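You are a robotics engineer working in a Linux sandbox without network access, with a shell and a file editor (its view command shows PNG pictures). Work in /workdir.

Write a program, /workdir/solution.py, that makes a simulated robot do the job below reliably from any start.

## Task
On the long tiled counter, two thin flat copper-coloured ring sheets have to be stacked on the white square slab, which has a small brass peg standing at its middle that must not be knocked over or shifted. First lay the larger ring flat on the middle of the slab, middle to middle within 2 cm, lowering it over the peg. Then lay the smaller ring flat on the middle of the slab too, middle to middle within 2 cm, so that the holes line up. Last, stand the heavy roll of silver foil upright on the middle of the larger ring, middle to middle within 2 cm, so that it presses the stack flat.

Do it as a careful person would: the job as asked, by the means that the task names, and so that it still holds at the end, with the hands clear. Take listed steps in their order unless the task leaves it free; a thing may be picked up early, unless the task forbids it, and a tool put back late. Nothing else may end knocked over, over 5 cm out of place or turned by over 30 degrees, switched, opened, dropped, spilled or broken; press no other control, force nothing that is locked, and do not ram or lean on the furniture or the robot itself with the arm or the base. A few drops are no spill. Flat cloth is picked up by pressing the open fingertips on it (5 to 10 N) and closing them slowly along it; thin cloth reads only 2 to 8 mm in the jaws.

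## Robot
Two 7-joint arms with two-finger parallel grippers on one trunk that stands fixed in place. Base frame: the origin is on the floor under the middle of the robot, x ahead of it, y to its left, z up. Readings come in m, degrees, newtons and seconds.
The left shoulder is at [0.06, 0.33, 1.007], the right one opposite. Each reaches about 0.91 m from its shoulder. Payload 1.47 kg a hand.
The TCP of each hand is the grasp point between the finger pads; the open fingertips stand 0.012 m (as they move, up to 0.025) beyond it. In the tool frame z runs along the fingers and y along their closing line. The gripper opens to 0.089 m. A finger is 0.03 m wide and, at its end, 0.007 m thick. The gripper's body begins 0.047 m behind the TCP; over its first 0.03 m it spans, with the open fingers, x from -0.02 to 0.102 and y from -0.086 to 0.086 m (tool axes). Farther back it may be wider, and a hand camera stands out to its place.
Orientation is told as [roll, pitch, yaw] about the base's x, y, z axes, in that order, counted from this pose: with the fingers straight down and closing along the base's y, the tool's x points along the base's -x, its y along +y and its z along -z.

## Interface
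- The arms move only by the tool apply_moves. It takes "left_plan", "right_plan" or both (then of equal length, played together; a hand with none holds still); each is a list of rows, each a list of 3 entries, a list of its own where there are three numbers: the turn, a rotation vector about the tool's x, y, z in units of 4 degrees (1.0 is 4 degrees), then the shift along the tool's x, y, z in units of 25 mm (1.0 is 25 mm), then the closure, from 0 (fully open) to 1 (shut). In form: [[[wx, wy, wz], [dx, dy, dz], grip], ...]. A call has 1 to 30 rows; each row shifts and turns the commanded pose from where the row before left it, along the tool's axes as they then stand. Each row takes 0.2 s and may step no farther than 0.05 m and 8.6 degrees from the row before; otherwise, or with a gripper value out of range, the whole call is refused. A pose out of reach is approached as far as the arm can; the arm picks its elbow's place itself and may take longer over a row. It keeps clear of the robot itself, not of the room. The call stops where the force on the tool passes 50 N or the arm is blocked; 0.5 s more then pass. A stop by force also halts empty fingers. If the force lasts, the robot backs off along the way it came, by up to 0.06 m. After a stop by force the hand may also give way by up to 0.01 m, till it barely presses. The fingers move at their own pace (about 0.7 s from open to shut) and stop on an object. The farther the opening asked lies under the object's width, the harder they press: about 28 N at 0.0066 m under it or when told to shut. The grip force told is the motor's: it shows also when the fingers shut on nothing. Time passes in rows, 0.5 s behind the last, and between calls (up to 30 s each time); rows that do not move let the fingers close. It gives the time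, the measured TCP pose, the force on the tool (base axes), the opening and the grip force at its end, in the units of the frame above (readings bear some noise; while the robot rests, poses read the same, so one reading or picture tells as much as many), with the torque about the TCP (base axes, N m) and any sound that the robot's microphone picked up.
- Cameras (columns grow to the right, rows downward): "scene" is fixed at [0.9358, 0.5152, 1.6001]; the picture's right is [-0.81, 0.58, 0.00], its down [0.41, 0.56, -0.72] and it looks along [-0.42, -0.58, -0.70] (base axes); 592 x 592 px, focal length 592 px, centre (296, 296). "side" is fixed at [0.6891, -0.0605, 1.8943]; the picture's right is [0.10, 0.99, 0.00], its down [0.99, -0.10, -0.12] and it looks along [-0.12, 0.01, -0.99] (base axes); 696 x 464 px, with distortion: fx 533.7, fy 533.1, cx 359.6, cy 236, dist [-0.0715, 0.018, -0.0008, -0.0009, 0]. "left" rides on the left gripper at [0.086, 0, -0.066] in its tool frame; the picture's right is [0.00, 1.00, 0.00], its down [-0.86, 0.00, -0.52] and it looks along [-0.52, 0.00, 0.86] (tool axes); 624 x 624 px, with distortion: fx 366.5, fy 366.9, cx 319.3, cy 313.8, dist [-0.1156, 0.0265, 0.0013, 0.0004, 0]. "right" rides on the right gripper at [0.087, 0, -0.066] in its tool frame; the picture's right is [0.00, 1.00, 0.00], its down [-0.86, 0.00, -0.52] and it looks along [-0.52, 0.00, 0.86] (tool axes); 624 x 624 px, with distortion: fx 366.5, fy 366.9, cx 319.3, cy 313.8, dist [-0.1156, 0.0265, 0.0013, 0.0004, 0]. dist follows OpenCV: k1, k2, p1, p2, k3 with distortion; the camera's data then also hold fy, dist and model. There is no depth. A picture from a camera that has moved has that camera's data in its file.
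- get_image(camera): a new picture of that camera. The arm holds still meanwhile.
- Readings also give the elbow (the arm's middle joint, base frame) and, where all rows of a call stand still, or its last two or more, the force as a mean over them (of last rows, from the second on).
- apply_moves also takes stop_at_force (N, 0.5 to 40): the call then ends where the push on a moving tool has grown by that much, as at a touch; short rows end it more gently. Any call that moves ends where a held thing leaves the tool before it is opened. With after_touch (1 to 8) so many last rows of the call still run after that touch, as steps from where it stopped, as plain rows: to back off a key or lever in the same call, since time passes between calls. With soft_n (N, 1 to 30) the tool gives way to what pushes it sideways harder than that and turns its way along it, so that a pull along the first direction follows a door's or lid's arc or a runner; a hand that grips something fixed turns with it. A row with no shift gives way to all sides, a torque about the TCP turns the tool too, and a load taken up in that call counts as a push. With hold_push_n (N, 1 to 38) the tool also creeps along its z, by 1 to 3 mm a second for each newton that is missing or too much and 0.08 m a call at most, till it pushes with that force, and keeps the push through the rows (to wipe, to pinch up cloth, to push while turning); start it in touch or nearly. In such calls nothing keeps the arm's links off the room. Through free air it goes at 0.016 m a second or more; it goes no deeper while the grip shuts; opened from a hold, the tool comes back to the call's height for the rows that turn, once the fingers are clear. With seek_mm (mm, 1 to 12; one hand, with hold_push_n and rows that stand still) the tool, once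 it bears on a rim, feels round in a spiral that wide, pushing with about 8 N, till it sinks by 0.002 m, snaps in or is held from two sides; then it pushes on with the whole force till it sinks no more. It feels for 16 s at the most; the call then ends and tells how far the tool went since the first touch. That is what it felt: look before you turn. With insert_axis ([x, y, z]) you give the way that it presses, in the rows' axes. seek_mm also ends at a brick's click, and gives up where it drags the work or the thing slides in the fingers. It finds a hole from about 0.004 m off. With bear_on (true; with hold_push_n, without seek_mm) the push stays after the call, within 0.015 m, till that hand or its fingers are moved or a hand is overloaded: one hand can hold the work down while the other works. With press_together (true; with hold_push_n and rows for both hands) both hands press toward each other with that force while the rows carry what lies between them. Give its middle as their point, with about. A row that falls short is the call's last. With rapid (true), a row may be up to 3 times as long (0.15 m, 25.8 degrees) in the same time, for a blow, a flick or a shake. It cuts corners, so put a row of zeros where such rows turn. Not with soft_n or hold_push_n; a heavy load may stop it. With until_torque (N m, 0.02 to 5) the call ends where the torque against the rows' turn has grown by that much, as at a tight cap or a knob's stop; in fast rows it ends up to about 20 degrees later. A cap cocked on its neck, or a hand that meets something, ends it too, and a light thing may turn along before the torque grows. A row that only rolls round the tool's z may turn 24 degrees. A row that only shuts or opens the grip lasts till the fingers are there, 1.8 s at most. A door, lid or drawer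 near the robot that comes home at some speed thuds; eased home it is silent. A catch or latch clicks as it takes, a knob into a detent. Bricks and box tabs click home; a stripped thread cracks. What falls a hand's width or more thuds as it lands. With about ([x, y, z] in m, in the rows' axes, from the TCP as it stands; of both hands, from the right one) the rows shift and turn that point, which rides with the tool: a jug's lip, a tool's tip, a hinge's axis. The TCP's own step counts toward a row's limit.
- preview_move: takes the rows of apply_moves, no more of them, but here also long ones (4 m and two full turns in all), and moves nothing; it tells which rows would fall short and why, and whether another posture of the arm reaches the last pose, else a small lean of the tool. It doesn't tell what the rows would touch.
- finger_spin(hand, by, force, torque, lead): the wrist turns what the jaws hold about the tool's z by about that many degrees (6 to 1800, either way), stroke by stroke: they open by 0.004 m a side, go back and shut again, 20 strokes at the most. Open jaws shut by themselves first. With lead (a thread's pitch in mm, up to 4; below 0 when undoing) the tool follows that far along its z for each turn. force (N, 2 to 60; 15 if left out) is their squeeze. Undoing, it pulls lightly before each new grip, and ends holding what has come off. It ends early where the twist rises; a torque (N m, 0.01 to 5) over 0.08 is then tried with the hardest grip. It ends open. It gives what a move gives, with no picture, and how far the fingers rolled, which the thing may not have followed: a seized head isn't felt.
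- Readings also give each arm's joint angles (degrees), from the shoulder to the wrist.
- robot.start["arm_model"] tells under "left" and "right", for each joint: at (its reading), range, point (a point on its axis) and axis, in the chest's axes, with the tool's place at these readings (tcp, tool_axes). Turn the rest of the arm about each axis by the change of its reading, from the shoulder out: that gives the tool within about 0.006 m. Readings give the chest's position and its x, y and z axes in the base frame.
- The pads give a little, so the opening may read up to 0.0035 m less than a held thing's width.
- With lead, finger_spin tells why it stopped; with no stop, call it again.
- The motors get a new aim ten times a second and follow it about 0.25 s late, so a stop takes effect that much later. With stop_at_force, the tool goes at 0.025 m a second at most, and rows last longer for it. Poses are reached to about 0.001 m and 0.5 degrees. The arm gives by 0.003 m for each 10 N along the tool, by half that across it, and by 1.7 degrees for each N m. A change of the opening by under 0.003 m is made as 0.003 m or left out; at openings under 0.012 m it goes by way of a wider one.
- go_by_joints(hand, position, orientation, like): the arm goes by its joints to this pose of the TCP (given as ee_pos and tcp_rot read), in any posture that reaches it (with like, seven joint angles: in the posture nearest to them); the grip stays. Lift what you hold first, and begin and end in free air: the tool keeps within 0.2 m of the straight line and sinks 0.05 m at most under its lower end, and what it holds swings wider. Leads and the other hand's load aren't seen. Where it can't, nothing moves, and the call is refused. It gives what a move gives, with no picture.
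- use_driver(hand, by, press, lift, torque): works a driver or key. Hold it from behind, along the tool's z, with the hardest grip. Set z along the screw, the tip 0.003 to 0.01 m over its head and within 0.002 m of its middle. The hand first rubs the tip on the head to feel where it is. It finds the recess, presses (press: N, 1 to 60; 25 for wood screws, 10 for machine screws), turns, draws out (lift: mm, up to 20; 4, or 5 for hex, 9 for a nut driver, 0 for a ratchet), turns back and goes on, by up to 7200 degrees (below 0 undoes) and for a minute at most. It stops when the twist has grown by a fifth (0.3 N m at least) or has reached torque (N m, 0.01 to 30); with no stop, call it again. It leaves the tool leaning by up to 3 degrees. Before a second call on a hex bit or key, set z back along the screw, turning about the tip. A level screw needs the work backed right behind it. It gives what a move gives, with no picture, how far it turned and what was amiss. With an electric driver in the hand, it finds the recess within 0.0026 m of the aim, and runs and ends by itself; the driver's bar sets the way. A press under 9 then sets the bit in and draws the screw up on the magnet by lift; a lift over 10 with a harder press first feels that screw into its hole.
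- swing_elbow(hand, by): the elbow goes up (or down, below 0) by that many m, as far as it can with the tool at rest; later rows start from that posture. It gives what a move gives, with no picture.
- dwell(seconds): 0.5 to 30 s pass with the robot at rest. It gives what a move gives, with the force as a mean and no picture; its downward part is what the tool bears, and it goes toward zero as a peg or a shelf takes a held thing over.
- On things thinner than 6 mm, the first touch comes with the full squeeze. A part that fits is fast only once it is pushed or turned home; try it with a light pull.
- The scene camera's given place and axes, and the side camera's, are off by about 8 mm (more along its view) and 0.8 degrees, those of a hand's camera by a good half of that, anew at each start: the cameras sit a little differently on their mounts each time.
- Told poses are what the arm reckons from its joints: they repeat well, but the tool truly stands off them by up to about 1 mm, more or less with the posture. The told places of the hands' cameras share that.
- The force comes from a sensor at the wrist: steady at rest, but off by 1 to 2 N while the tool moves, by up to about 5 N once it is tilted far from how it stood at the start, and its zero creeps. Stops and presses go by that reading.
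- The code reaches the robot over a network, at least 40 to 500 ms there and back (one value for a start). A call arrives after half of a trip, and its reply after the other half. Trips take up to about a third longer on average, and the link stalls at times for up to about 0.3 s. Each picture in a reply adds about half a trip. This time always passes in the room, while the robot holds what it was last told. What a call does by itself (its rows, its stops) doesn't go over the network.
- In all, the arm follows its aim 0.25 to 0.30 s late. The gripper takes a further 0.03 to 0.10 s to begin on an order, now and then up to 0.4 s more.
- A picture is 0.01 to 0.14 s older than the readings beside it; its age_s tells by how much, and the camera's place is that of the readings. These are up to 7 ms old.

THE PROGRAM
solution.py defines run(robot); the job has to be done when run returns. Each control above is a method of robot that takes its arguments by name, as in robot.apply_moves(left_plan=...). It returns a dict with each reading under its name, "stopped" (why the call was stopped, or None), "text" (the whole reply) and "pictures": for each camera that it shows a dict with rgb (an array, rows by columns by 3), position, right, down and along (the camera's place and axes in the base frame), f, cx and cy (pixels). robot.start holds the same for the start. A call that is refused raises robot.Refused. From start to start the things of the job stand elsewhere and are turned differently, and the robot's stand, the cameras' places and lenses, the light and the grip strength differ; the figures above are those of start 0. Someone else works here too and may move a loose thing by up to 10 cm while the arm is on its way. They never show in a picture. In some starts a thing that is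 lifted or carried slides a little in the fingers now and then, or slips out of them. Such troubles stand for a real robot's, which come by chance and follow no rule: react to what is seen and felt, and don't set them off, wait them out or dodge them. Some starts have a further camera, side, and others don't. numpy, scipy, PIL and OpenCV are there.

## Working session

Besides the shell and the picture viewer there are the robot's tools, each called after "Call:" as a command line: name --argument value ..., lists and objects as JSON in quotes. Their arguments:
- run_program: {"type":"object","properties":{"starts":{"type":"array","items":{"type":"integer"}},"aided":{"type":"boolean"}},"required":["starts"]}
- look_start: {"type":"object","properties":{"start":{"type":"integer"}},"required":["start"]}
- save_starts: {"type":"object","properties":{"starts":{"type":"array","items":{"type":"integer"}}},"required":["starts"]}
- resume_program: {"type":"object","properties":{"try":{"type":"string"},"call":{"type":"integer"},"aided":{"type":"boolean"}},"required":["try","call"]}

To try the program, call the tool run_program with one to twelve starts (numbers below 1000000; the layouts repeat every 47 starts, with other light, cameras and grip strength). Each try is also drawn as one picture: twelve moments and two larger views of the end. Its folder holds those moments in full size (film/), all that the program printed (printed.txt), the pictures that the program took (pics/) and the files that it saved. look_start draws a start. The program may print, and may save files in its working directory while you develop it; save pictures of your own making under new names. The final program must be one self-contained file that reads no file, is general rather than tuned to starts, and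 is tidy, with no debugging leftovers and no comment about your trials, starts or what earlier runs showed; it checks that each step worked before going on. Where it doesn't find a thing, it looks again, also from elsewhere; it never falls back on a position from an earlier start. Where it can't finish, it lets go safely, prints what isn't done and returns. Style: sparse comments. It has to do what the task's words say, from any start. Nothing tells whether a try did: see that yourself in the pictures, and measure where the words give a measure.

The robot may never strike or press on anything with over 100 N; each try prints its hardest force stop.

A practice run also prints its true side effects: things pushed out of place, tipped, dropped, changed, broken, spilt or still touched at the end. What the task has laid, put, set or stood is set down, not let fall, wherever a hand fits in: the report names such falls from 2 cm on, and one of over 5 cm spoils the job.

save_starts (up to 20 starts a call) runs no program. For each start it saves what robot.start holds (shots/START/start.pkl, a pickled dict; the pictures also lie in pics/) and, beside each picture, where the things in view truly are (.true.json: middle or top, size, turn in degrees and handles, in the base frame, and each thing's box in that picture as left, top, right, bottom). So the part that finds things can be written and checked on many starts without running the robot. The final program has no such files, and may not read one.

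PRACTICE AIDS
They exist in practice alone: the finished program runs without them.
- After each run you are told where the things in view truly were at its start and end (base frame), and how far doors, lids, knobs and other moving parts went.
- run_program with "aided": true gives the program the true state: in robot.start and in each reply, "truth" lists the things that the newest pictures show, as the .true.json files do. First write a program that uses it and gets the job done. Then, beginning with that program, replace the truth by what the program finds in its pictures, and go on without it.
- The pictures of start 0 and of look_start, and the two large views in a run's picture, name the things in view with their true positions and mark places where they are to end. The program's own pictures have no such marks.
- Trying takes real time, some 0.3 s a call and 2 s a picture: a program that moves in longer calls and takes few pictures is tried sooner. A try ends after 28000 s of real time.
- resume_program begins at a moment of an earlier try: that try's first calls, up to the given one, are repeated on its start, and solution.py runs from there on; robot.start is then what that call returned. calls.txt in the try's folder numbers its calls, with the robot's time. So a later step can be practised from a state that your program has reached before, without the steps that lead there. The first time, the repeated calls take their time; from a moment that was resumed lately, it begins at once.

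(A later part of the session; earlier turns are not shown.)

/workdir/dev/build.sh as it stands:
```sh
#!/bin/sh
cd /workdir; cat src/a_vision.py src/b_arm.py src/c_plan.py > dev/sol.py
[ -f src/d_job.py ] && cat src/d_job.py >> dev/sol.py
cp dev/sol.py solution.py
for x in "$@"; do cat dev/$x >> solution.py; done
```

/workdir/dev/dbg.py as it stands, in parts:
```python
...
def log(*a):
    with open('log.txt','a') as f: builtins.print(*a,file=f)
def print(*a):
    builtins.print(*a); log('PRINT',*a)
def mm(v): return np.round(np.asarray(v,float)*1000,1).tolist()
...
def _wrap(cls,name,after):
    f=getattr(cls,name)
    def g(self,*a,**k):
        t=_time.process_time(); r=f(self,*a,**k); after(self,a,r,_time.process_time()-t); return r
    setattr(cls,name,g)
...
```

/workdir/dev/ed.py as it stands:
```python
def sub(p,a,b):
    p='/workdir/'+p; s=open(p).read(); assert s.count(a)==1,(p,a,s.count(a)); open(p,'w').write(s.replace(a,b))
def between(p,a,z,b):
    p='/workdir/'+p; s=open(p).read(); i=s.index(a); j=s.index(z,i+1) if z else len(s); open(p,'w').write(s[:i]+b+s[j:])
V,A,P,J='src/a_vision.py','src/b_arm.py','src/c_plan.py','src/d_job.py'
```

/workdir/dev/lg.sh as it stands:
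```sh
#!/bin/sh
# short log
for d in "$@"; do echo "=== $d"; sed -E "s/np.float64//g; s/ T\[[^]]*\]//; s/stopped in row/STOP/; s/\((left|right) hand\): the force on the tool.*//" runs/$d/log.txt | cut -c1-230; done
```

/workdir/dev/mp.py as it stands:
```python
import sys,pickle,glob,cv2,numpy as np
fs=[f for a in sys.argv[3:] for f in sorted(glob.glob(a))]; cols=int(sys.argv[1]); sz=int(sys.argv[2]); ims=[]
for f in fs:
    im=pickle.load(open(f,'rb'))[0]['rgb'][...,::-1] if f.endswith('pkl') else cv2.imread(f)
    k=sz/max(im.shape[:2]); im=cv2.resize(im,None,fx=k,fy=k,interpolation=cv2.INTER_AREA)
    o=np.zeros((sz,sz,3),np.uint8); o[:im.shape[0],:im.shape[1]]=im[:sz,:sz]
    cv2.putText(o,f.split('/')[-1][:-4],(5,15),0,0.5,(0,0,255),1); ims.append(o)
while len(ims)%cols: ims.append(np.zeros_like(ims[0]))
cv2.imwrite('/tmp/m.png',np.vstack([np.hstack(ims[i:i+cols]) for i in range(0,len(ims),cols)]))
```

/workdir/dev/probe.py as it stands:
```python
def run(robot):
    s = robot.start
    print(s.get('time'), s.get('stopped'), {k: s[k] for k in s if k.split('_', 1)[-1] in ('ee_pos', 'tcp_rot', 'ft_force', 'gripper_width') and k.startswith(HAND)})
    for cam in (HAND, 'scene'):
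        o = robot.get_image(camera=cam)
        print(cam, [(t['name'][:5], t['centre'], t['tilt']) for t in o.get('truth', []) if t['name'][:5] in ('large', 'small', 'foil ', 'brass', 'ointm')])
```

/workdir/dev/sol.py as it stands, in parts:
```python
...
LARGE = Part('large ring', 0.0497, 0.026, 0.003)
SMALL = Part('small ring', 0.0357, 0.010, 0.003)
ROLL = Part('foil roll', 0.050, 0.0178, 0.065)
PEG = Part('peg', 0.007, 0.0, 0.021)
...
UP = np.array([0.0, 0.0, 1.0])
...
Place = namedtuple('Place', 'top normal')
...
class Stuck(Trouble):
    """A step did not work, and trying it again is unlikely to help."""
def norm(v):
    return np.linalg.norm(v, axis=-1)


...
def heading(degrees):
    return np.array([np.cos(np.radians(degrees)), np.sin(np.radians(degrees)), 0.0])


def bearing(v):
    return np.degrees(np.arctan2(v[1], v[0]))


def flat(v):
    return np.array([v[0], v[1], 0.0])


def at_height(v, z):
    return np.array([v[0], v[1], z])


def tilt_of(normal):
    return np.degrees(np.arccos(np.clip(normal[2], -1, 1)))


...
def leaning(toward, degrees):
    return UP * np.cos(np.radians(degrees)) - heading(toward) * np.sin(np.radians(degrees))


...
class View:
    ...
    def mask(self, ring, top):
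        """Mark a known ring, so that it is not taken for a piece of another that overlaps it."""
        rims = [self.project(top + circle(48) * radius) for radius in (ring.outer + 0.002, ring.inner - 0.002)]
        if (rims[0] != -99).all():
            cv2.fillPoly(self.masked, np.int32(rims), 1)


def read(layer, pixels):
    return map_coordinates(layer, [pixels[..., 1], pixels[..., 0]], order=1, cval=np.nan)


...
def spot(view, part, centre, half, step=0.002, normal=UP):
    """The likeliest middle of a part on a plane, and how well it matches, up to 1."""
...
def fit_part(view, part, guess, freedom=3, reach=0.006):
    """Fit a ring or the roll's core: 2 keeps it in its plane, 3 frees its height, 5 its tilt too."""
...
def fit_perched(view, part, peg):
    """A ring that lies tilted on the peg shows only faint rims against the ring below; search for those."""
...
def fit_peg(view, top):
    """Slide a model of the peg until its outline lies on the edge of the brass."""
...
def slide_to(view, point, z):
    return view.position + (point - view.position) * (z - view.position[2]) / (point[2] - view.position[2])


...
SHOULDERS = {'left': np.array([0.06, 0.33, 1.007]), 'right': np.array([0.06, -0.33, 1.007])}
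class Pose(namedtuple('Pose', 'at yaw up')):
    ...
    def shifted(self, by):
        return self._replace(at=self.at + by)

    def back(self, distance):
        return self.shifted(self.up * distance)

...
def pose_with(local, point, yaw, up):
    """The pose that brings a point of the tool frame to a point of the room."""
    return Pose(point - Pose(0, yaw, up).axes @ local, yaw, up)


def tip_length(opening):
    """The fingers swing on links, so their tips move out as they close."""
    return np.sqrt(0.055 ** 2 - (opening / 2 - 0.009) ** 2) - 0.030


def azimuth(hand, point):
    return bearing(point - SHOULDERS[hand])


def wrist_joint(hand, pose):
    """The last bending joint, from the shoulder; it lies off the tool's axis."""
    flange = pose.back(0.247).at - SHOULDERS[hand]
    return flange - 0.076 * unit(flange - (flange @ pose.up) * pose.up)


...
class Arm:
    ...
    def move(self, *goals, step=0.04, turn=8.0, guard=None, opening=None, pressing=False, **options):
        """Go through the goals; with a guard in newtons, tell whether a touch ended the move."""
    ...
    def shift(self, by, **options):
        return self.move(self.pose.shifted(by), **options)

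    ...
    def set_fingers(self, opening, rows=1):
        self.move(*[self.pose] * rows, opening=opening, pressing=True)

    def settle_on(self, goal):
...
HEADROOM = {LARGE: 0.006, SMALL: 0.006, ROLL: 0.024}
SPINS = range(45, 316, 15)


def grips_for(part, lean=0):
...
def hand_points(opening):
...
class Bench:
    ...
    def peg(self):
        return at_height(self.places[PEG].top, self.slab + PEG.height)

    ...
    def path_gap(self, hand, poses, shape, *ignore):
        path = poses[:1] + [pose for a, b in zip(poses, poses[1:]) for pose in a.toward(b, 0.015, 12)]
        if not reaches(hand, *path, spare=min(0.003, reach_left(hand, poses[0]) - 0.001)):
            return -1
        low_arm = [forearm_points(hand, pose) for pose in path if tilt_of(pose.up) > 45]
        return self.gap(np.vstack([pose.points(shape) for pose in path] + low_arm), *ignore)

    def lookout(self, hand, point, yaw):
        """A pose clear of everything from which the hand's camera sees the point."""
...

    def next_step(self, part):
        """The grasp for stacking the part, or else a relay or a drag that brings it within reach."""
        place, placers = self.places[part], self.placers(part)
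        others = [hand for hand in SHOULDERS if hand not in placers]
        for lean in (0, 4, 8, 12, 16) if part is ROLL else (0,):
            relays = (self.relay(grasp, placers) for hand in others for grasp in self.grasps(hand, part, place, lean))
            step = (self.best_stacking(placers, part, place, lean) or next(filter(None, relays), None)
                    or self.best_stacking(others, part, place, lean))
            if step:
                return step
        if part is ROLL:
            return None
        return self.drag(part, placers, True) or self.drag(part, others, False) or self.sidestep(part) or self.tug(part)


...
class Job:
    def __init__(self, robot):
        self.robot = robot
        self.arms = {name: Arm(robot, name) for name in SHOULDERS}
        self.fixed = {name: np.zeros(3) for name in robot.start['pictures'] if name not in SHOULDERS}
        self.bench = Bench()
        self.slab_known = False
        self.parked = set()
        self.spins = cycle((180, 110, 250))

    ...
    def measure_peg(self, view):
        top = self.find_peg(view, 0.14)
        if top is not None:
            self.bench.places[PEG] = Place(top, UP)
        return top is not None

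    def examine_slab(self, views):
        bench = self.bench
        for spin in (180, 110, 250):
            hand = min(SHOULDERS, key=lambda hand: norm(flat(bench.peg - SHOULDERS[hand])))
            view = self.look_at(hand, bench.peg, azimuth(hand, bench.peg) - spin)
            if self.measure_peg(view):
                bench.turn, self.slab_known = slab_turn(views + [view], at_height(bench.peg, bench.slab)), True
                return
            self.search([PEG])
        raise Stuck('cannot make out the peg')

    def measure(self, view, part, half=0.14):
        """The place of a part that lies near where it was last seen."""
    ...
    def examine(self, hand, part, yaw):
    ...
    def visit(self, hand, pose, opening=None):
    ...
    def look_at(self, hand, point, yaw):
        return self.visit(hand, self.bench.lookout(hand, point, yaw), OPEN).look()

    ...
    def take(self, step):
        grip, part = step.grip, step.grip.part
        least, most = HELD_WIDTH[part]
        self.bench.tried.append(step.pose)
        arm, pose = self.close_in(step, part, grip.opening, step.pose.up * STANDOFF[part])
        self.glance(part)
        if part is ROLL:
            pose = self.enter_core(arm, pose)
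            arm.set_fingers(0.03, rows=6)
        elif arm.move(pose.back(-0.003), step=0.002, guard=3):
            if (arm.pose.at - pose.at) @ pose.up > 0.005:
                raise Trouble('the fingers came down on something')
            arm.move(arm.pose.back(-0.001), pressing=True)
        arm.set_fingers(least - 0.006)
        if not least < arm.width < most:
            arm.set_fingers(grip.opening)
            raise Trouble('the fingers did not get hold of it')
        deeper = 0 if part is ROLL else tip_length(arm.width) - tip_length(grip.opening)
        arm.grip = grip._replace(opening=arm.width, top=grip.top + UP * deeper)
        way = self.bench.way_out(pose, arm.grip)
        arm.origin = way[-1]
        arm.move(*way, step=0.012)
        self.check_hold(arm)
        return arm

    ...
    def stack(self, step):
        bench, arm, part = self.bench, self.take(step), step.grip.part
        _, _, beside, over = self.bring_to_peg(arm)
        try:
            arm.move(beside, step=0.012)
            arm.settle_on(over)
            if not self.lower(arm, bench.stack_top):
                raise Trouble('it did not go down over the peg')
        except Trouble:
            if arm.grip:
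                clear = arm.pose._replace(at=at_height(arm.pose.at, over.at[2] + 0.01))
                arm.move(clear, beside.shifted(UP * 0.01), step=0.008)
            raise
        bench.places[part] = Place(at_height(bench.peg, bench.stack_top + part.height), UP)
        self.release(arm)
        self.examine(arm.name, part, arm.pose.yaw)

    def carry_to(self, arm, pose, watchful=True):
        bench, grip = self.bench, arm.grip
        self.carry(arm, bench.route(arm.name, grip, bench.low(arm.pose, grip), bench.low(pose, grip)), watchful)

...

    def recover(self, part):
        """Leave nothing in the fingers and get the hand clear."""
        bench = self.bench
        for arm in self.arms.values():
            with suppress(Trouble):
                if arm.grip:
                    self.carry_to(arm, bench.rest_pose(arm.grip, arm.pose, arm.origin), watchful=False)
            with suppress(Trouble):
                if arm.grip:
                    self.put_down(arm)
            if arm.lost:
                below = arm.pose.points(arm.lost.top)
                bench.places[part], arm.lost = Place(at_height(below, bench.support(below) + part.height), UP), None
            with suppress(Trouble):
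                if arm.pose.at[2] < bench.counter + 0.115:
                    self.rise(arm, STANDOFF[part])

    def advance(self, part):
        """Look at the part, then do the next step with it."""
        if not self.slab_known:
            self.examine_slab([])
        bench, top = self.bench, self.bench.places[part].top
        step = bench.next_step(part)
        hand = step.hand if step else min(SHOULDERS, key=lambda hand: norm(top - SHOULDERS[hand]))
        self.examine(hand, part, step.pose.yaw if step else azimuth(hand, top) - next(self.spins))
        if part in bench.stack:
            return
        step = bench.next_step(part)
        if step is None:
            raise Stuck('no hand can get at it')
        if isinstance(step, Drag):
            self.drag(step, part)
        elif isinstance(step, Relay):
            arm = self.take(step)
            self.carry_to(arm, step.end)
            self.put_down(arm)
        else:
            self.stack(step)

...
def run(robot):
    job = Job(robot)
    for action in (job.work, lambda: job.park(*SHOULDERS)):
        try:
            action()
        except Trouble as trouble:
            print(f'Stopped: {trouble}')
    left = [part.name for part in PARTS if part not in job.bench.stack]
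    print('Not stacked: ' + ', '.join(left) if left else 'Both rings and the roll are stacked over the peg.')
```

Call:
run_program --starts '[144,145,146,147,148,149,150,151,152,153,154,155]'

```text
start 144: the program ran to its end; ended at 176 s after 95 calls; force stops 0; side effects: none; picture: runs/057_start144/film.png
truly, at the start (base frame, m): large bath ring middle [0.695, 0.379, 0.891], turned -28.0 degrees; ointment slab middle [0.68, 0.163, 0.896], turned -90.0 degrees; small bath ring middle [0.724, -0.096, 0.891], turned 76.0 degrees; foil roll middle [0.463, -0.181, 0.922], turned 13.0 degrees; brass weight middle [0.68, 0.163, 0.912], turned 180.0 degrees
truly, at the end (base frame, m): large bath ring middle [0.673, 0.166, 0.903], turned -47.0 degrees; ointment slab middle [0.68, 0.163, 0.896], turned -90.0 degrees; small bath ring middle [0.679, 0.163, 0.906], turned 172.0 degrees; foil roll middle [0.681, 0.16, 0.94], turned 35.0 degrees; brass weight middle [0.68, 0.163, 0.912], turned 180.0 degrees
Both rings and the roll are stacked over the peg.

start 145: the program ran to its end; ended at 223 s after 121 calls; force stops 0; side effects: none; picture: runs/057_start145/film.png
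truly, at the start (base frame, m): large bath ring middle [0.584, 0.33, 0.891], turned 57.0 degrees; ointment slab middle [0.73, 0.126, 0.896], turned -90.0 degrees; small bath ring middle [0.542, -0.101, 0.891], turned 77.0 degrees; foil roll middle [0.597, -0.238, 0.922], turned 155.0 degrees; brass weight middle [0.73, 0.126, 0.912], turned -180.0 degrees
truly, at the end (base frame, m): large bath ring middle [0.722, 0.127, 0.903], turned 54.0 degrees; ointment slab middle [0.73, 0.126, 0.896], turned -90.0 degrees; small bath ring middle [0.729, 0.126, 0.906], turned 91.0 degrees; foil roll middle [0.729, 0.122, 0.94], turned 169.0 degrees; brass weight middle [0.73, 0.126, 0.912], turned -180.0 degrees
large ring: it has been moved
small ring: it slipped out of the fingers
Both rings and the roll are stacked over the peg.

start 146: the program ran to its end; ended at 254 s after 119 calls; force stops 0; side effects: none; picture: runs/057_start146/film.png
truly, at the start (base frame, m): large bath ring middle [0.563, 0.321, 0.891], turned -5.0 degrees; ointment slab middle [0.73, 0.119, 0.896], turned -90.0 degrees; small bath ring middle [0.724, -0.148, 0.891], turned 119.0 degrees; foil roll middle [0.527, -0.308, 0.922], turned -132.0 degrees; brass weight middle [0.73, 0.119, 0.912], turned 180.0 degrees
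truly, at the end (base frame, m): large bath ring middle [0.722, 0.12, 0.903], turned -4.0 degrees; ointment slab middle [0.73, 0.119, 0.896], turned -90.0 degrees; small bath ring middle [0.729, 0.119, 0.906], turned 150.0 degrees; foil roll middle [0.729, 0.117, 0.94], turned -113.0 degrees; brass weight middle [0.73, 0.119, 0.912], turned 180.0 degrees
Both rings and the roll are stacked over the peg.

start 147: the program ran to its end; ended at 202 s after 111 calls; force stops 0; side effects: none; picture: runs/057_start147/film.png
truly, at the start (base frame, m): large bath ring middle [0.647, 0.398, 0.891], turned -33.0 degrees; ointment slab middle [0.68, 0.172, 0.896], turned -90.0 degrees; small bath ring middle [0.739, -0.002, 0.891], turned -4.0 degrees; foil roll middle [0.526, -0.143, 0.922], turned 115.0 degrees; brass weight middle [0.68, 0.172, 0.912], turned 180.0 degrees
truly, at the end (base frame, m): large bath ring middle [0.672, 0.171, 0.903], turned -37.0 degrees; ointment slab middle [0.68, 0.172, 0.896], turned -90.0 degrees; small bath ring middle [0.68, 0.171, 0.906], turned 103.0 degrees; foil roll middle [0.681, 0.171, 0.94], turned 128.0 degrees; brass weight middle [0.68, 0.172, 0.912], turned -180.0 degrees
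large ring: it has been moved
large ring: it slipped out of the fingers
Both rings and the roll are stacked over the peg.

start 148: the program ran to its end; ended at 309 s after 177 calls; force stops 0; side effects: none; picture: runs/057_start148/film.png
truly, at the start (base frame, m): large bath ring middle [0.483, 0.113, 0.891], turned 103.0 degrees; ointment slab middle [0.68, -0.074, 0.896], turned -90.0 degrees; small bath ring middle [0.637, -0.328, 0.891], turned -46.0 degrees; foil roll middle [0.623, -0.45, 0.922], turned -8.0 degrees; brass weight middle [0.68, -0.074, 0.912], turned -180.0 degrees
truly, at the end (base frame, m): large bath ring middle [0.675, -0.078, 0.903], turned 96.0 degrees; ointment slab middle [0.68, -0.074, 0.896], turned -90.0 degrees; small bath ring middle [0.682, -0.073, 0.906], turned 47.0 degrees; foil roll middle [0.682, -0.073, 0.94], turned -18.0 degrees; brass weight middle [0.68, -0.074, 0.912], turned -180.0 degrees
small ring: it slipped out of the fingers
small ring: it slipped out of the fingers
small ring: it slipped out of the fingers
foil roll: it has sagged in the fingers
foil roll: it has sagged in the fingers
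foil roll: it slipped out of the fingers
foil roll: it has sagged in the fingers
Both rings and the roll are stacked over the peg.

start 149: the program ran to its end; ended at 1092 s after 669 calls; force stops 0; side effects: none; picture: runs/057_start149/film.png
truly, at the start (base frame, m): large bath ring middle [0.595, 0.336, 0.891], turned -21.0 degrees; ointment slab middle [0.68, 0.148, 0.896], turned -90.0 degrees; small bath ring middle [0.64, -0.157, 0.891], turned 46.0 degrees; foil roll middle [0.466, -0.11, 0.922], turned -4.0 degrees; brass weight middle [0.68, 0.148, 0.912], turned -180.0 degrees
truly, at the end (base frame, m): large bath ring middle [0.677, 0.139, 0.903], turned -24.0 degrees; ointment slab middle [0.68, 0.148, 0.896], turned -90.0 degrees; small bath ring middle [0.693, 0.153, 0.906], turned 114.0 degrees; foil roll middle [0.691, 0.152, 0.94], turned 157.0 degrees; brass weight middle [0.692, 0.15, 0.912], turned -169.0 degrees
large ring: it has been moved
large ring: it slipped out of the fingers
small ring: it slipped out of the fingers
small ring: the fingers did not get hold of it
foil roll: it slipped out of the fingers
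foil roll: it slipped out of the fingers
foil roll: it slipped out of the fingers
foil roll: it slipped out of the fingers
Not stacked: foil roll

start 150: the program ran to its end; ended at 220 s after 96 calls; force stops 0; side effects: none; picture: runs/057_start150/film.png
truly, at the start (base frame, m): large bath ring middle [0.555, 0.401, 0.891], turned 135.0 degrees; ointment slab middle [0.68, 0.202, 0.896], turned -90.0 degrees; small bath ring middle [0.699, 0.006, 0.891], turned 26.0 degrees; foil roll middle [0.488, -0.006, 0.922], turned -136.0 degrees; brass weight middle [0.68, 0.202, 0.912], turned 180.0 degrees
truly, at the end (base frame, m): large bath ring middle [0.672, 0.201, 0.903], turned 132.0 degrees; ointment slab middle [0.68, 0.202, 0.896], turned -90.0 degrees; small bath ring middle [0.68, 0.201, 0.906], turned 119.0 degrees; foil roll middle [0.682, 0.198, 0.94], turned -123.0 degrees; brass weight middle [0.68, 0.202, 0.912], turned 180.0 degrees
small ring: it has been moved
Both rings and the roll are stacked over the peg.

start 151: the program ran to its end; ended at 184 s after 88 calls; force stops 0; side effects: none; picture: runs/057_start151/film.png
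truly, at the start (base frame, m): large bath ring middle [0.466, 0.169, 0.891], turned -63.0 degrees; ointment slab middle [0.68, 0.021, 0.896], turned -90.0 degrees; small bath ring middle [0.692, -0.202, 0.891], turned 7.0 degrees; foil roll middle [0.511, -0.263, 0.922], turned 118.0 degrees; brass weight middle [0.68, 0.021, 0.912], turned 180.0 degrees
truly, at the end (base frame, m): large bath ring middle [0.674, 0.014, 0.903], turned -71.0 degrees; ointment slab middle [0.68, 0.021, 0.896], turned -90.0 degrees; small bath ring middle [0.679, 0.02, 0.906], turned 35.0 degrees; foil roll middle [0.679, 0.019, 0.94], turned 129.0 degrees; brass weight middle [0.68, 0.021, 0.912], turned 180.0 degrees
Both rings and the roll are stacked over the peg.

start 152: the program ran to its end; ended at 190 s after 100 calls; force stops 0; side effects: none; picture: runs/057_start152/film.png
truly, at the start (base frame, m): large bath ring middle [0.704, 0.194, 0.891], turned -86.0 degrees; ointment slab middle [0.68, -0.081, 0.896], turned -90.0 degrees; small bath ring middle [0.766, -0.249, 0.891], turned -45.0 degrees; foil roll middle [0.694, -0.394, 0.922], turned -158.0 degrees; brass weight middle [0.68, -0.081, 0.912], turned 180.0 degrees
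truly, at the end (base frame, m): large bath ring middle [0.672, -0.078, 0.903], turned -111.0 degrees; ointment slab middle [0.68, -0.081, 0.896], turned -90.0 degrees; small bath ring middle [0.68, -0.081, 0.906], turned -43.0 degrees; foil roll middle [0.681, -0.082, 0.94], turned -151.0 degrees; brass weight middle [0.68, -0.081, 0.912], turned 180.0 degrees
large ring: it slipped out of the fingers
small ring: it has been moved
Both rings and the roll are stacked over the peg.

start 153: the program ran to its end; ended at 216 s after 122 calls; force stops 0; side effects: none; picture: runs/057_start153/film.png
truly, at the start (base frame, m): large bath ring middle [0.82, 0.182, 0.891], turned -117.0 degrees; ointment slab middle [0.68, -0.06, 0.896], turned -90.0 degrees; small bath ring middle [0.728, -0.305, 0.891], turned 162.0 degrees; foil roll middle [0.524, -0.297, 0.922], turned 98.0 degrees; brass weight middle [0.68, -0.06, 0.912], turned 180.0 degrees
truly, at the end (base frame, m): large bath ring middle [0.674, -0.057, 0.903], turned -134.0 degrees; ointment slab middle [0.68, -0.06, 0.896], turned -90.0 degrees; small bath ring middle [0.681, -0.06, 0.906], turned -177.0 degrees; foil roll middle [0.683, -0.062, 0.94], turned 88.0 degrees; brass weight middle [0.68, -0.06, 0.912], turned 180.0 degrees
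small ring: it slipped out of the fingers
small ring: it slipped out of the fingers
Both rings and the roll are stacked over the peg.

start 154: the program ran to its end; ended at 202 s after 114 calls; force stops 0; side effects: none; picture: runs/057_start154/film.png
truly, at the start (base frame, m): large bath ring middle [0.807, 0.401, 0.891], turned 47.0 degrees; ointment slab middle [0.68, 0.213, 0.896], turned -90.0 degrees; small bath ring middle [0.651, -0.06, 0.891], turned 158.0 degrees; foil roll middle [0.478, -0.212, 0.922], turned 176.0 degrees; brass weight middle [0.68, 0.213, 0.912], turned 180.0 degrees
truly, at the end (base frame, m): large bath ring middle [0.674, 0.216, 0.903], turned 1.0 degrees; ointment slab middle [0.68, 0.213, 0.896], turned -90.0 degrees; small bath ring middle [0.681, 0.212, 0.906], turned -115.0 degrees; foil roll middle [0.681, 0.211, 0.94], turned -157.0 degrees; brass weight middle [0.68, 0.213, 0.912], turned 180.0 degrees
Both rings and the roll are stacked over the peg.

start 155: the program ran to its end; ended at 211 s after 107 calls; force stops 0; side effects: none; picture: runs/057_start155/film.png
truly, at the start (base frame, m): large bath ring middle [0.698, 0.248, 0.891], turned -119.0 degrees; ointment slab middle [0.679, 0.05, 0.896], turned -90.0 degrees; small bath ring middle [0.793, -0.238, 0.891], turned 9.0 degrees; foil roll middle [0.659, -0.175, 0.922], turned 88.0 degrees; brass weight middle [0.679, 0.05, 0.912], turned 180.0 degrees
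truly, at the end (base frame, m): large bath ring middle [0.671, 0.051, 0.903], turned -121.0 degrees; ointment slab middle [0.679, 0.05, 0.896], turned -90.0 degrees; small bath ring middle [0.678, 0.049, 0.906], turned 58.0 degrees; foil roll middle [0.68, 0.05, 0.94], turned 93.0 degrees; brass weight middle [0.679, 0.05, 0.912], turned 180.0 degrees
Both rings and the roll are stacked over the peg.
```

```bash
cd /workdir; d=runs/057_start149; python3 dev/mp.py 6 300 $(ls $d/pics/*.png | grep -v "000_\|scene\|side" | sed -n 6,23p); grep get_image $d/calls.txt | awk '{printf "%s:%s ", $1,$2}' | cut -c1-400
```

```text
4:13.7 6:17.0 9:23.4 13:27.6 16:33.5 27:45.7 30:52.1 38:68.5 47:81.1 51:90.7 54:96.6 57:98.5 69:123.2 72:129.1 75:131.0 82:146.7 88:153.4 91:158.8 94:160.8 101:174.3 104:184.4 106:185.5 113:194.9 122:207.2 124:210.8 127:216.2 135:230.3 137:234.2 139:238.2 142:242.2 151:256.2 153:257.7 156:262.2 164:277.1 167:281.6 176:295.4 178:300.1 181:305.1 188:318.9 190:321.3 192:323.7 195:326.3 203:339.1 205:
```

View /tmp/m.png

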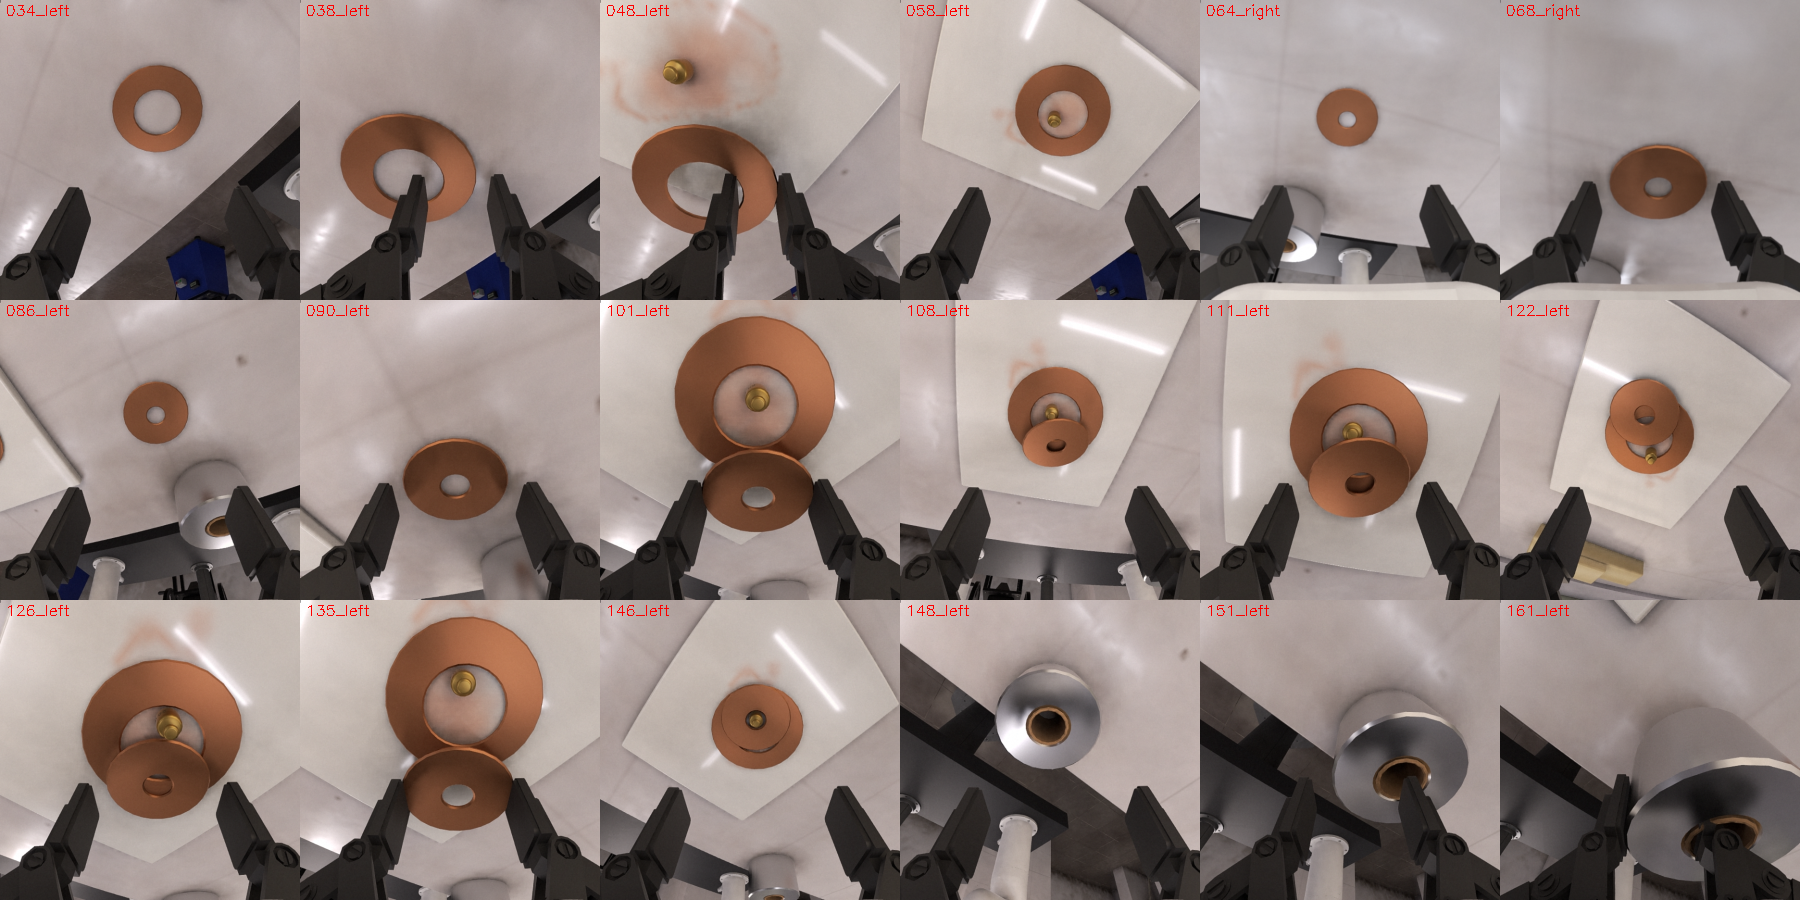

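```bash
cd /workdir; (echo "HAND='left'"; cat dev/probe.py) > solution.py; sed -n 82,101p runs/057_start149/calls.txt | awk '{printf "%s:%s:%s ", $1,$2,substr($4,1,3)}'; cat > /tmp/x.py <<'E'
import sys,json,glob; sys.path.insert(0,'/workdir/dev')
from sol import *
from PIL import Image
d='/workdir/runs/057_start149/pics/'
def load(n):
    j=json.load(open(d+n+'.json')); j['rgb']=np.array(Image.open(d+n+'.png').convert('RGB')); return j
print()
for n in '101 108 111 122 126 135'.split():
    v=View(load(n+'_left'))
    p=fit_peg(v,np.array([0.685,0.148,0.923]))
    P=fit_perched(v,SMALL,np.array([0.68,0.148,0.923]))
    v.mask(LARGE,np.array([0.677,0.139,0.905]))
    top,sc=spot(v,SMALL,np.array([0.65,0.148,0.91]),(0.1,0.1))
    F=fit_part(v,SMALL,Place(top,UP),5)
    f=lambda P:P and (np.round(P.top*1000,1),round(tilt_of(P.normal),1),round(bearing(P.normal)))
    print(n,None if p is None else np.round(p*1000,1),'perched',f(P),'fit',f(F),round(sc,2))
E
python3 /tmp/x.py; cat dev/scen2.py
```

```text
82:146.7:get 83:147.7:app 84:149.1:app 85:150.3:app 86:151.7:app 87:153.3:app 88:153.4:get 89:155.1:app 90:158.7:app 91:158.8:get 92:159.9:app 93:160.7:app 94:160.8:get 95:163.4:app 96:164.6:app 97:166.5:app 98:167.7:app 99:169.2:app 100:174.2:app 101:174.3:get 
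101 [683.  147.8 923. ] perched None fit None 0.68
108 [680.6 146.8 923. ] perched (array([646.1, 135.4, 916.5]), np.float64(16.2), -160) fit (array([655.1, 135.8, 924.6]), np.float64(14.5), -130) 0.91
111 [681.3 146.6 923. ] perched (array([647.2, 134.9, 916.6]), np.float64(16.4), -158) fit (array([648. , 134.2, 918.8]), np.float64(17.9), -144) 0.9
122 [687.1 154.4 923. ] perched (array([643.3, 126.2, 915.7]), np.float64(14.8), -149) fit (array([645.6, 127. , 911.6]), np.float64(0.8), 53) 0.89
126 [690.9 151.5 923. ] perched None fit (array([651. , 126.1, 909.5]), np.float64(1.6), 113) 0.88
135 [691.2 152.3 923. ] perched None fit None 0.68


# ---- forced drops while crossing over the peg
_settle=Arm.settle_on
_left={LARGE:0,SMALL:3,ROLL:0}
_rng=np.random.default_rng()
def settle_on(arm,goal):
    if arm.grip and _left[arm.grip.part]:
        part=arm.grip.part; _left[part]-=1
        f=_rng.uniform(0.3,0.92) if part is SMALL else 0.79
        arm.move(arm.pose.shifted((goal.at-arm.pose.at)*f),step=0.012)
        log('DROP',part.name,'left',mm(norm(goal.at-arm.pose.at)))
        arm.grip,arm.lost=None,arm.grip
        arm.opening=arm.width; arm.set_fingers(arm.width+0.008)
        raise Trouble('forced drop')
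    return _settle(arm,goal)
Arm.settle_on=settle_on
_advance=Job.advance
def advance(self,part):
    if part is ROLL or self.robot.calls>200: raise SystemError
    return _advance(self,part)
Job.advance=advance
_work=Job.work
def work(self):
    with suppress(SystemError): _work(self)
Job.work=work
```

Call:
resume_program --try "057_start149" --call 96 --aided true

```text
start 149: the program ran to its end; ended at 165 s after 2 calls; force stops 0; side effects: bath ring small is still touched; bath ring small doesn't lie flat; picture: runs/058_start149/film.png
truly, at the start (base frame, m): large bath ring middle [0.595, 0.336, 0.891], turned -21.0 degrees; ointment slab middle [0.68, 0.148, 0.896], turned -90.0 degrees; small bath ring middle [0.64, -0.157, 0.891], turned 46.0 degrees; foil roll middle [0.466, -0.11, 0.922], turned -4.0 degrees; brass weight middle [0.68, 0.148, 0.912], turned -180.0 degrees
truly, at the end (base frame, m): large bath ring middle [0.673, 0.143, 0.904], turned -25.0 degrees; ointment slab middle [0.68, 0.148, 0.896], turned -90.0 degrees; small bath ring middle [0.649, 0.13, 0.916], turned 112.0 degrees; foil roll middle [0.466, -0.11, 0.922], turned -4.0 degrees; brass weight middle [0.688, 0.152, 0.912], turned -178.0 degrees; wooden block middle [0.965, 0.148, 0.912], turned 172.0 degrees
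164.6 None {'left_ee_pos': [0.6441, 0.1366, 0.9332], 'left_tcp_rot': [-0.5, 16.0, -168.4], 'left_ft_force': [-1.0, 0.7, 6.6], 'left_gripper_width': 0.0551}
left [('large', [0.673, 0.143, 0.904], 0), ('ointm', [0.68, 0.148, 0.896], 0), ('small', [0.649, 0.13, 0.916], 21), ('foil ', [0.466, -0.11, 0.922], 0), ('brass', [0.688, 0.152, 0.912], 0)]
scene [('large', [0.673, 0.143, 0.904], 0), ('ointm', [0.68, 0.148, 0.896], 0), ('small', [0.649, 0.13, 0.916], 21), ('foil ', [0.466, -0.11, 0.922], 0), ('brass', [0.688, 0.152, 0.912], 0)]
```

```bash
cd /workdir; cp -r src src_bak_057; cd dev; python3 - <<'E'
from ed import *
sub(P,"""SPINS = range(45, 316, 15)
""","""SPINS = range(45, 316, 15)
PEG_OPENING = 0.028
""")
sub(P,"""    def next_step(self, part):
""","""    def peg_pinch(self, hand, way):
        \"\"\"The least leaning pinch on the peg, just above the rings, that leaves room to slide it that way.\"\"\"
        toward, shape = azimuth(hand, self.peg), hand_points(PEG_OPENING)
        pad, point = np.array([-0.008, 0, tip_length(PEG_OPENING)]), at_height(self.peg, self.stack_top + 0.002)
        for lean in range(0, 36, 3):
            for spin in [180] if lean else sorted(SPINS, key=lambda spin: abs(spin - 180)):
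                pose = pose_with(pad, point + UP * 0.0001 * lean, toward - spin, leaning(toward, lean))
                poses = [self.lookout(hand, self.peg, pose.yaw), pose.shifted(UP * 0.025), pose, pose.shifted(way)]
                if poses[0] and self.path_gap(hand, poses, shape, PEG, 'slab', *self.stack) > 0.005:
                    return pose
        return None

    def next_step(self, part):
""")
sub(J,"""        self.slab_known = False
        self.parked""","""        self.slab_known = False
        self.peg_sighting, self.peg_at_risk = None, False
        self.parked""")
sub(J,"""            self.bench.places[PEG] = Place(top, UP)
        return top is not None

    def examine_slab(self, views):
        bench = self.bench
        for spin in (180, 110, 250):
            hand = min(SHOULDERS, key=lambda hand: norm(flat(bench.peg - SHOULDERS[hand])))
""","""            self.bench.places[PEG] = Place(top, UP)
            if not self.peg_at_risk:
                self.peg_sighting = view, top
        return top is not None

    def peg_way_home(self):
        \"\"\"From where the peg was last seen to where it stood before any mishap; None if that is too little to tell.\"\"\"
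        way = flat(slide_to(*self.peg_sighting, self.bench.peg[2]) - self.bench.peg)
        return way if norm(way) > 0.003 else None

    def examine_slab(self, views):
        bench = self.bench
        for spin in (180, 110, 250):
            hand = nearest_hand(bench.peg)
""")
sub(A,"""def wrist_joint(""","""def nearest_hand(point):
    return min(SHOULDERS, key=lambda hand: norm(point - SHOULDERS[hand]))


def wrist_joint(""")
sub(J,"min(SHOULDERS, key=lambda hand: norm(top - SHOULDERS[hand]))","nearest_hand(top)")
sub(J,"elif arm.move(pose.back(-0.003), step=0.002, guard=3):","elif arm.move(pose.back(-0.006), step=0.002, guard=3):")
sub(J,"""        self.examine(arm.name, part, arm.pose.yaw)

""","""        self.examine(arm.name, part, arm.pose.yaw)
        if part not in bench.stack:
            raise Stuck('it does not lie flat and centred')

""")
sub(J,"""    def recover(self, part):
        \"\"\"Leave nothing in the fingers and get the hand clear.\"\"\"
        bench = self.bench
        for arm in self.arms.values():
""","""    def slide_peg(self, hand, pose, way):
        arm = self.visit(hand, self.bench.lookout(hand, self.bench.peg, pose.yaw), PEG_OPENING)
        arm.settle_on(pose.shifted(UP * 0.025))
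        try:
            if arm.move(pose, step=0.003, guard=3):
                arm.shift(UP * 0.002)
            if arm.pose.at[2] < pose.at[2] + 0.004:
                arm.set_fingers(0.005, rows=6)
                arm.shift(way, step=0.002, guard=8)
        finally:
            arm.set_fingers(PEG_OPENING, rows=4)
            arm.shift(UP * 0.025, step=0.008)

    def tend_peg(self):
        \"\"\"A part that slips near the peg can push it aside: look, and slide it back if so.\"\"\"
        bench = self.bench
        hand = nearest_hand(bench.peg)
        for tries_left in (2, 1, 0):
            if not self.measure_peg(self.look_at(hand, bench.peg, azimuth(hand, bench.peg) - 180)):
                return
            way = self.peg_way_home()
            self.peg_at_risk = way is not None
            pose = self.peg_at_risk and tries_left and norm(way) < 0.04 and bench.peg_pinch(hand, way)
            if not pose:
                return
            print(f'The peg has been pushed {1000 * norm(way):.0f} mm aside; sliding it back.')
            self.slide_peg(hand, pose, way)

    def recover(self, part):
        \"\"\"Leave nothing in the fingers and get the hand clear.\"\"\"
        bench = self.bench
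        for arm in self.arms.values():
            self.peg_at_risk |= norm(flat(arm.pose.at - bench.peg)) < 0.15
""")
sub(J,"""        if part in bench.stack:
            return
        step = bench.next_step(part)
""","""        if part in bench.stack:
            return
        if self.peg_at_risk and norm(flat(bench.places[part].top - bench.peg)) > part.outer + 0.02:
            self.tend_peg()
        step = bench.next_step(part)
""")
sub(J,"""'Both rings and the roll are stacked over the peg.')""","""'Both rings and the roll are stacked over the peg.')
    if job.peg_at_risk and job.peg_way_home() is not None:
        print('The peg has been shifted and could not be put back.')""")
E
cat >> dbg.py <<'E'
_wrap(Job,'peg_way_home',lambda j,a,r,t:log('HOME',mm(slide_to(*j.peg_sighting,j.bench.peg[2])-j.bench.peg)))
_wrap(Bench,'peg_pinch',lambda j,a,r,t:log('PINCH',r and (mm(r.at),round(r.yaw),round(tilt_of(r.up)))))
E
cat > scen3.py <<'E'


# ---- push the peg aside before each later part, so that it has to be put back
_rng=np.random.default_rng()
_todo={SMALL:1,ROLL:1}
_advance=Job.advance
def advance(self,part):
    b=self.bench
    if _todo.get(part):
        _todo[part]-=1
        hand=nearest_hand(b.peg)
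        self.measure_peg(self.look_at(hand,b.peg,azimuth(hand,b.peg)-180)) if self.peg_at_risk else None
        for _ in range(99):
            way=heading(_rng.uniform(0,360))*_rng.uniform(0.005,0.014)
            if norm(flat(b.peg+way-b.places[LARGE].top))<0.018: break
        pose=b.peg_pinch(hand,way); log('PUSH',mm(way))
        self.slide_peg(hand,pose,way); self.peg_at_risk=True
    return _advance(self,part)
Job.advance=advance
E
cd ..; sh dev/build.sh dbg.py scen3.py; python3 -m pyflakes dev/sol.py; python3 -c "import ast;ast.parse(open('solution.py').read())"
```

```text
python3.13: No module named pyflakes
```

Call:
run_program --starts '[149,141,142,148]' --aided true

```text
start 149: the program ran to its end; ended at 291 s after 161 calls; force stops 0; side effects: none; picture: runs/059_start149/film.png
truly, at the start (base frame, m): large bath ring middle [0.595, 0.336, 0.891], turned -21.0 degrees; ointment slab middle [0.68, 0.148, 0.896], turned -90.0 degrees; small bath ring middle [0.64, -0.157, 0.891], turned 46.0 degrees; foil roll middle [0.466, -0.11, 0.922], turned -4.0 degrees; brass weight middle [0.68, 0.148, 0.912], turned -180.0 degrees
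truly, at the end (base frame, m): large bath ring middle [0.671, 0.147, 0.903], turned -24.0 degrees; ointment slab middle [0.68, 0.148, 0.896], turned -90.0 degrees; small bath ring middle [0.679, 0.15, 0.906], turned 111.0 degrees; foil roll middle [0.68, 0.144, 0.94], turned 11.0 degrees; brass weight middle [0.681, 0.147, 0.912], turned 180.0 degrees
The peg has been pushed 8 mm aside; sliding it back.
small ring: it has been moved
small ring: it slipped out of the fingers
The peg has been pushed 9 mm aside; sliding it back.
Both rings and the roll are stacked over the peg.

start 141: the program ran to its end; ended at 396 s after 175 calls; force stops 0; side effects: none; picture: runs/059_start141/film.png
truly, at the start (base frame, m): large bath ring middle [0.556, 0.162, 0.891], turned -67.0 degrees; ointment slab middle [0.776, 0.05, 0.896], turned -90.0 degrees; small bath ring middle [0.798, -0.204, 0.891], turned -97.0 degrees; foil roll middle [0.604, -0.216, 0.922], turned -43.0 degrees; brass weight middle [0.776, 0.05, 0.912], turned 180.0 degrees
truly, at the end (base frame, m): large bath ring middle [0.768, 0.051, 0.903], turned -58.0 degrees; ointment slab middle [0.776, 0.05, 0.896], turned -90.0 degrees; small bath ring middle [0.778, 0.052, 0.906], turned -135.0 degrees; foil roll middle [0.778, 0.047, 0.94], turned -38.0 degrees; brass weight middle [0.778, 0.05, 0.912], turned 177.0 degrees
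The peg has been pushed 7 mm aside; sliding it back.
The peg has been pushed 11 mm aside; sliding it back.
Both rings and the roll are stacked over the peg.

start 142: the program ran to its end; ended at 277 s after 147 calls; force stops 0; side effects: none; picture: runs/059_start142/film.png
truly, at the start (base frame, m): large bath ring middle [0.603, 0.183, 0.891], turned -42.0 degrees; ointment slab middle [0.68, -0.091, 0.896], turned -90.0 degrees; small bath ring middle [0.766, -0.289, 0.891], turned 11.0 degrees; foil roll middle [0.52, -0.315, 0.922], turned 119.0 degrees; brass weight middle [0.68, -0.091, 0.912], turned 180.0 degrees
truly, at the end (base frame, m): large bath ring middle [0.671, -0.09, 0.903], turned -66.0 degrees; ointment slab middle [0.68, -0.091, 0.896], turned -90.0 degrees; small bath ring middle [0.675, -0.094, 0.906], turned 93.0 degrees; foil roll middle [0.679, -0.092, 0.94], turned 107.0 degrees; brass weight middle [0.678, -0.093, 0.912], turned 179.0 degrees
large ring: it slipped out of the fingers
The peg has been pushed 7 mm aside; sliding it back.
The peg has been pushed 9 mm aside; sliding it back.
Both rings and the roll are stacked over the peg.

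start 148: the program ran to its end; ended at 193 s after 110 calls; force stops 0; side effects: bath ring small doesn't lie flat; picture: runs/059_start148/film.png
truly, at the start (base frame, m): large bath ring middle [0.483, 0.113, 0.891], turned 103.0 degrees; ointment slab middle [0.68, -0.074, 0.896], turned -90.0 degrees; small bath ring middle [0.637, -0.328, 0.891], turned -46.0 degrees; foil roll middle [0.623, -0.45, 0.922], turned -8.0 degrees; brass weight middle [0.68, -0.074, 0.912], turned -180.0 degrees
truly, at the end (base frame, m): large bath ring middle [0.674, -0.08, 0.903], turned 100.0 degrees; ointment slab middle [0.68, -0.074, 0.896], turned -90.0 degrees; small bath ring middle [0.675, -0.067, 0.915], turned -44.0 degrees; foil roll middle [0.623, -0.45, 0.922], turned -8.0 degrees; brass weight middle [0.68, -0.071, 0.912], turned 178.0 degrees
The peg has been pushed 7 mm aside; sliding it back.
small ring: it slipped out of the fingers
small ring: cannot find the small ring
small ring: cannot find the small ring
small ring: cannot find the small ring
Not stacked: small ring, foil roll
```

```bash
cd /workdir; d=runs/059_start148; grep -h "HOME\|PINCH\|PUSH" runs/059_*/log.txt | tr '\n' ';' | cut -c1-1300; echo; sh dev/lg.sh 059_start148 | grep -v "^   #[0-9]* t" | sed -n '/^held/,$p' | tail -32 | head -16 | cut -c1-200; ls $d/*.pkl | xargs -n1 basename | tr '\n' ' '; python3 dev/mp.py 3 500 $(ls $d/pics/*.png | grep -v "000_\|scene\|side" | sed -n 11,13p)
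```

```text
PINCH ([775.7, 50.2, 934.9], -201, 18);PUSH [7.4, 2.0, 0.0];HOME [-6.6, -1.8, 0.0];PINCH ([780.6, 52.5, 935.7], -201, 21);HOME [0.8, -0.6, 0.0];PINCH ([775.7, 50.2, 938.5], -201, 18);PUSH [5.7, 12.5, 0.0];HOME [-5.1, -10.3, 0.0];PINCH ([780.8, 60.5, 938.5], -201, 18);HOME [0.1, 0.5, 0.0];HOME [-0.2, -0.2, 0.0];PINCH ([688.1, -89.8, 931.4], -159, 0);PUSH [3.4, -5.2, 0.0];HOME [-5.9, 4.5, 0.0];PINCH ([693.5, -94.5, 932.5], -160, 0);HOME [-0.2, 0.5, 0.0];PINCH ([687.5, -90.4, 935.1], -159, 0);PUSH [-9.0, -3.1, 0.0];HOME [8.7, 3.2, 0.0];PINCH ([678.8, -93.6, 935.1], -159, 0);HOME [-0.1, 0.0, 0.0];PINCH ([688.0, -69.3, 932.4], -157, 0);PUSH [-1.1, -8.1, 0.0];HOME [3.0, 6.3, 0.0];PINCH ([685.2, -75.5, 931.9], -158, 0);HOME [1.4, -2.5, 0.0];HOME [0.0, 0.0, 0.0];PINCH ([687.2, 146.1, 932.1], -196, 0);PUSH [-7.8, 0.6, 0.0];HOME [7.7, -1.2, 0.0];PINCH ([679.5, 147.3, 932.1], -196, 0);HOME [-0.2, 0.0, 0.0];PINCH ([687.5, 145.7, 935.5], -196, 0);PUSH [-3.5, 7.5, 0.0];HOME [4.5, -8.3, 0.0];PINCH ([683.0, 154.1, 935.5], -196, 0);HOME [0.7, 1.4, 0.0];

   #68 pic 11 right {'small': ([0.675, -0.067, 0.915], 14)}
measure small ring None
   #70 UNTWIST right [-5.9, -23.5, -16.2, 104.9, -6.4, 97.5, -45.0] None
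   #71 pic 12 scene 
   #72 pic 13 side 
   #74 pic 14 left 
   #76 pic 15 left 
   #79 pic 16 right 
   #81 pic 17 right 
PRINT small ring: cannot find the small ring
STEP small ring ('Grasp', 'right', [678.8, -70.3, 920.9], -157, 0, '') 0.1s
   #83 pic 18 right 
measure small ring None
   #85 pic 19 scene 
   #86 pic 20 side 
   #88 pic 21 left 
p000_right.pkl p001_right.pkl p002_right.pkl p003_right.pkl p004_right.pkl p005_right.pkl p006_right.pkl p007_right.pkl p008_right.pkl p009_scene.pkl p010_right.pkl p011_right.pkl p012_scene.pkl p013_side.pkl p014_left.pkl p015_left.pkl p016_right.pkl p017_right.pkl p018_right.pkl p019_scene.pkl p020_side.pkl p021_left.pkl p022_left.pkl p023_right.pkl p024_right.pkl p025_right.pkl p026_scene.pkl p027_side.pkl p028_left.pkl p029_left.pkl p030_right.pkl p031_right.pkl 
```

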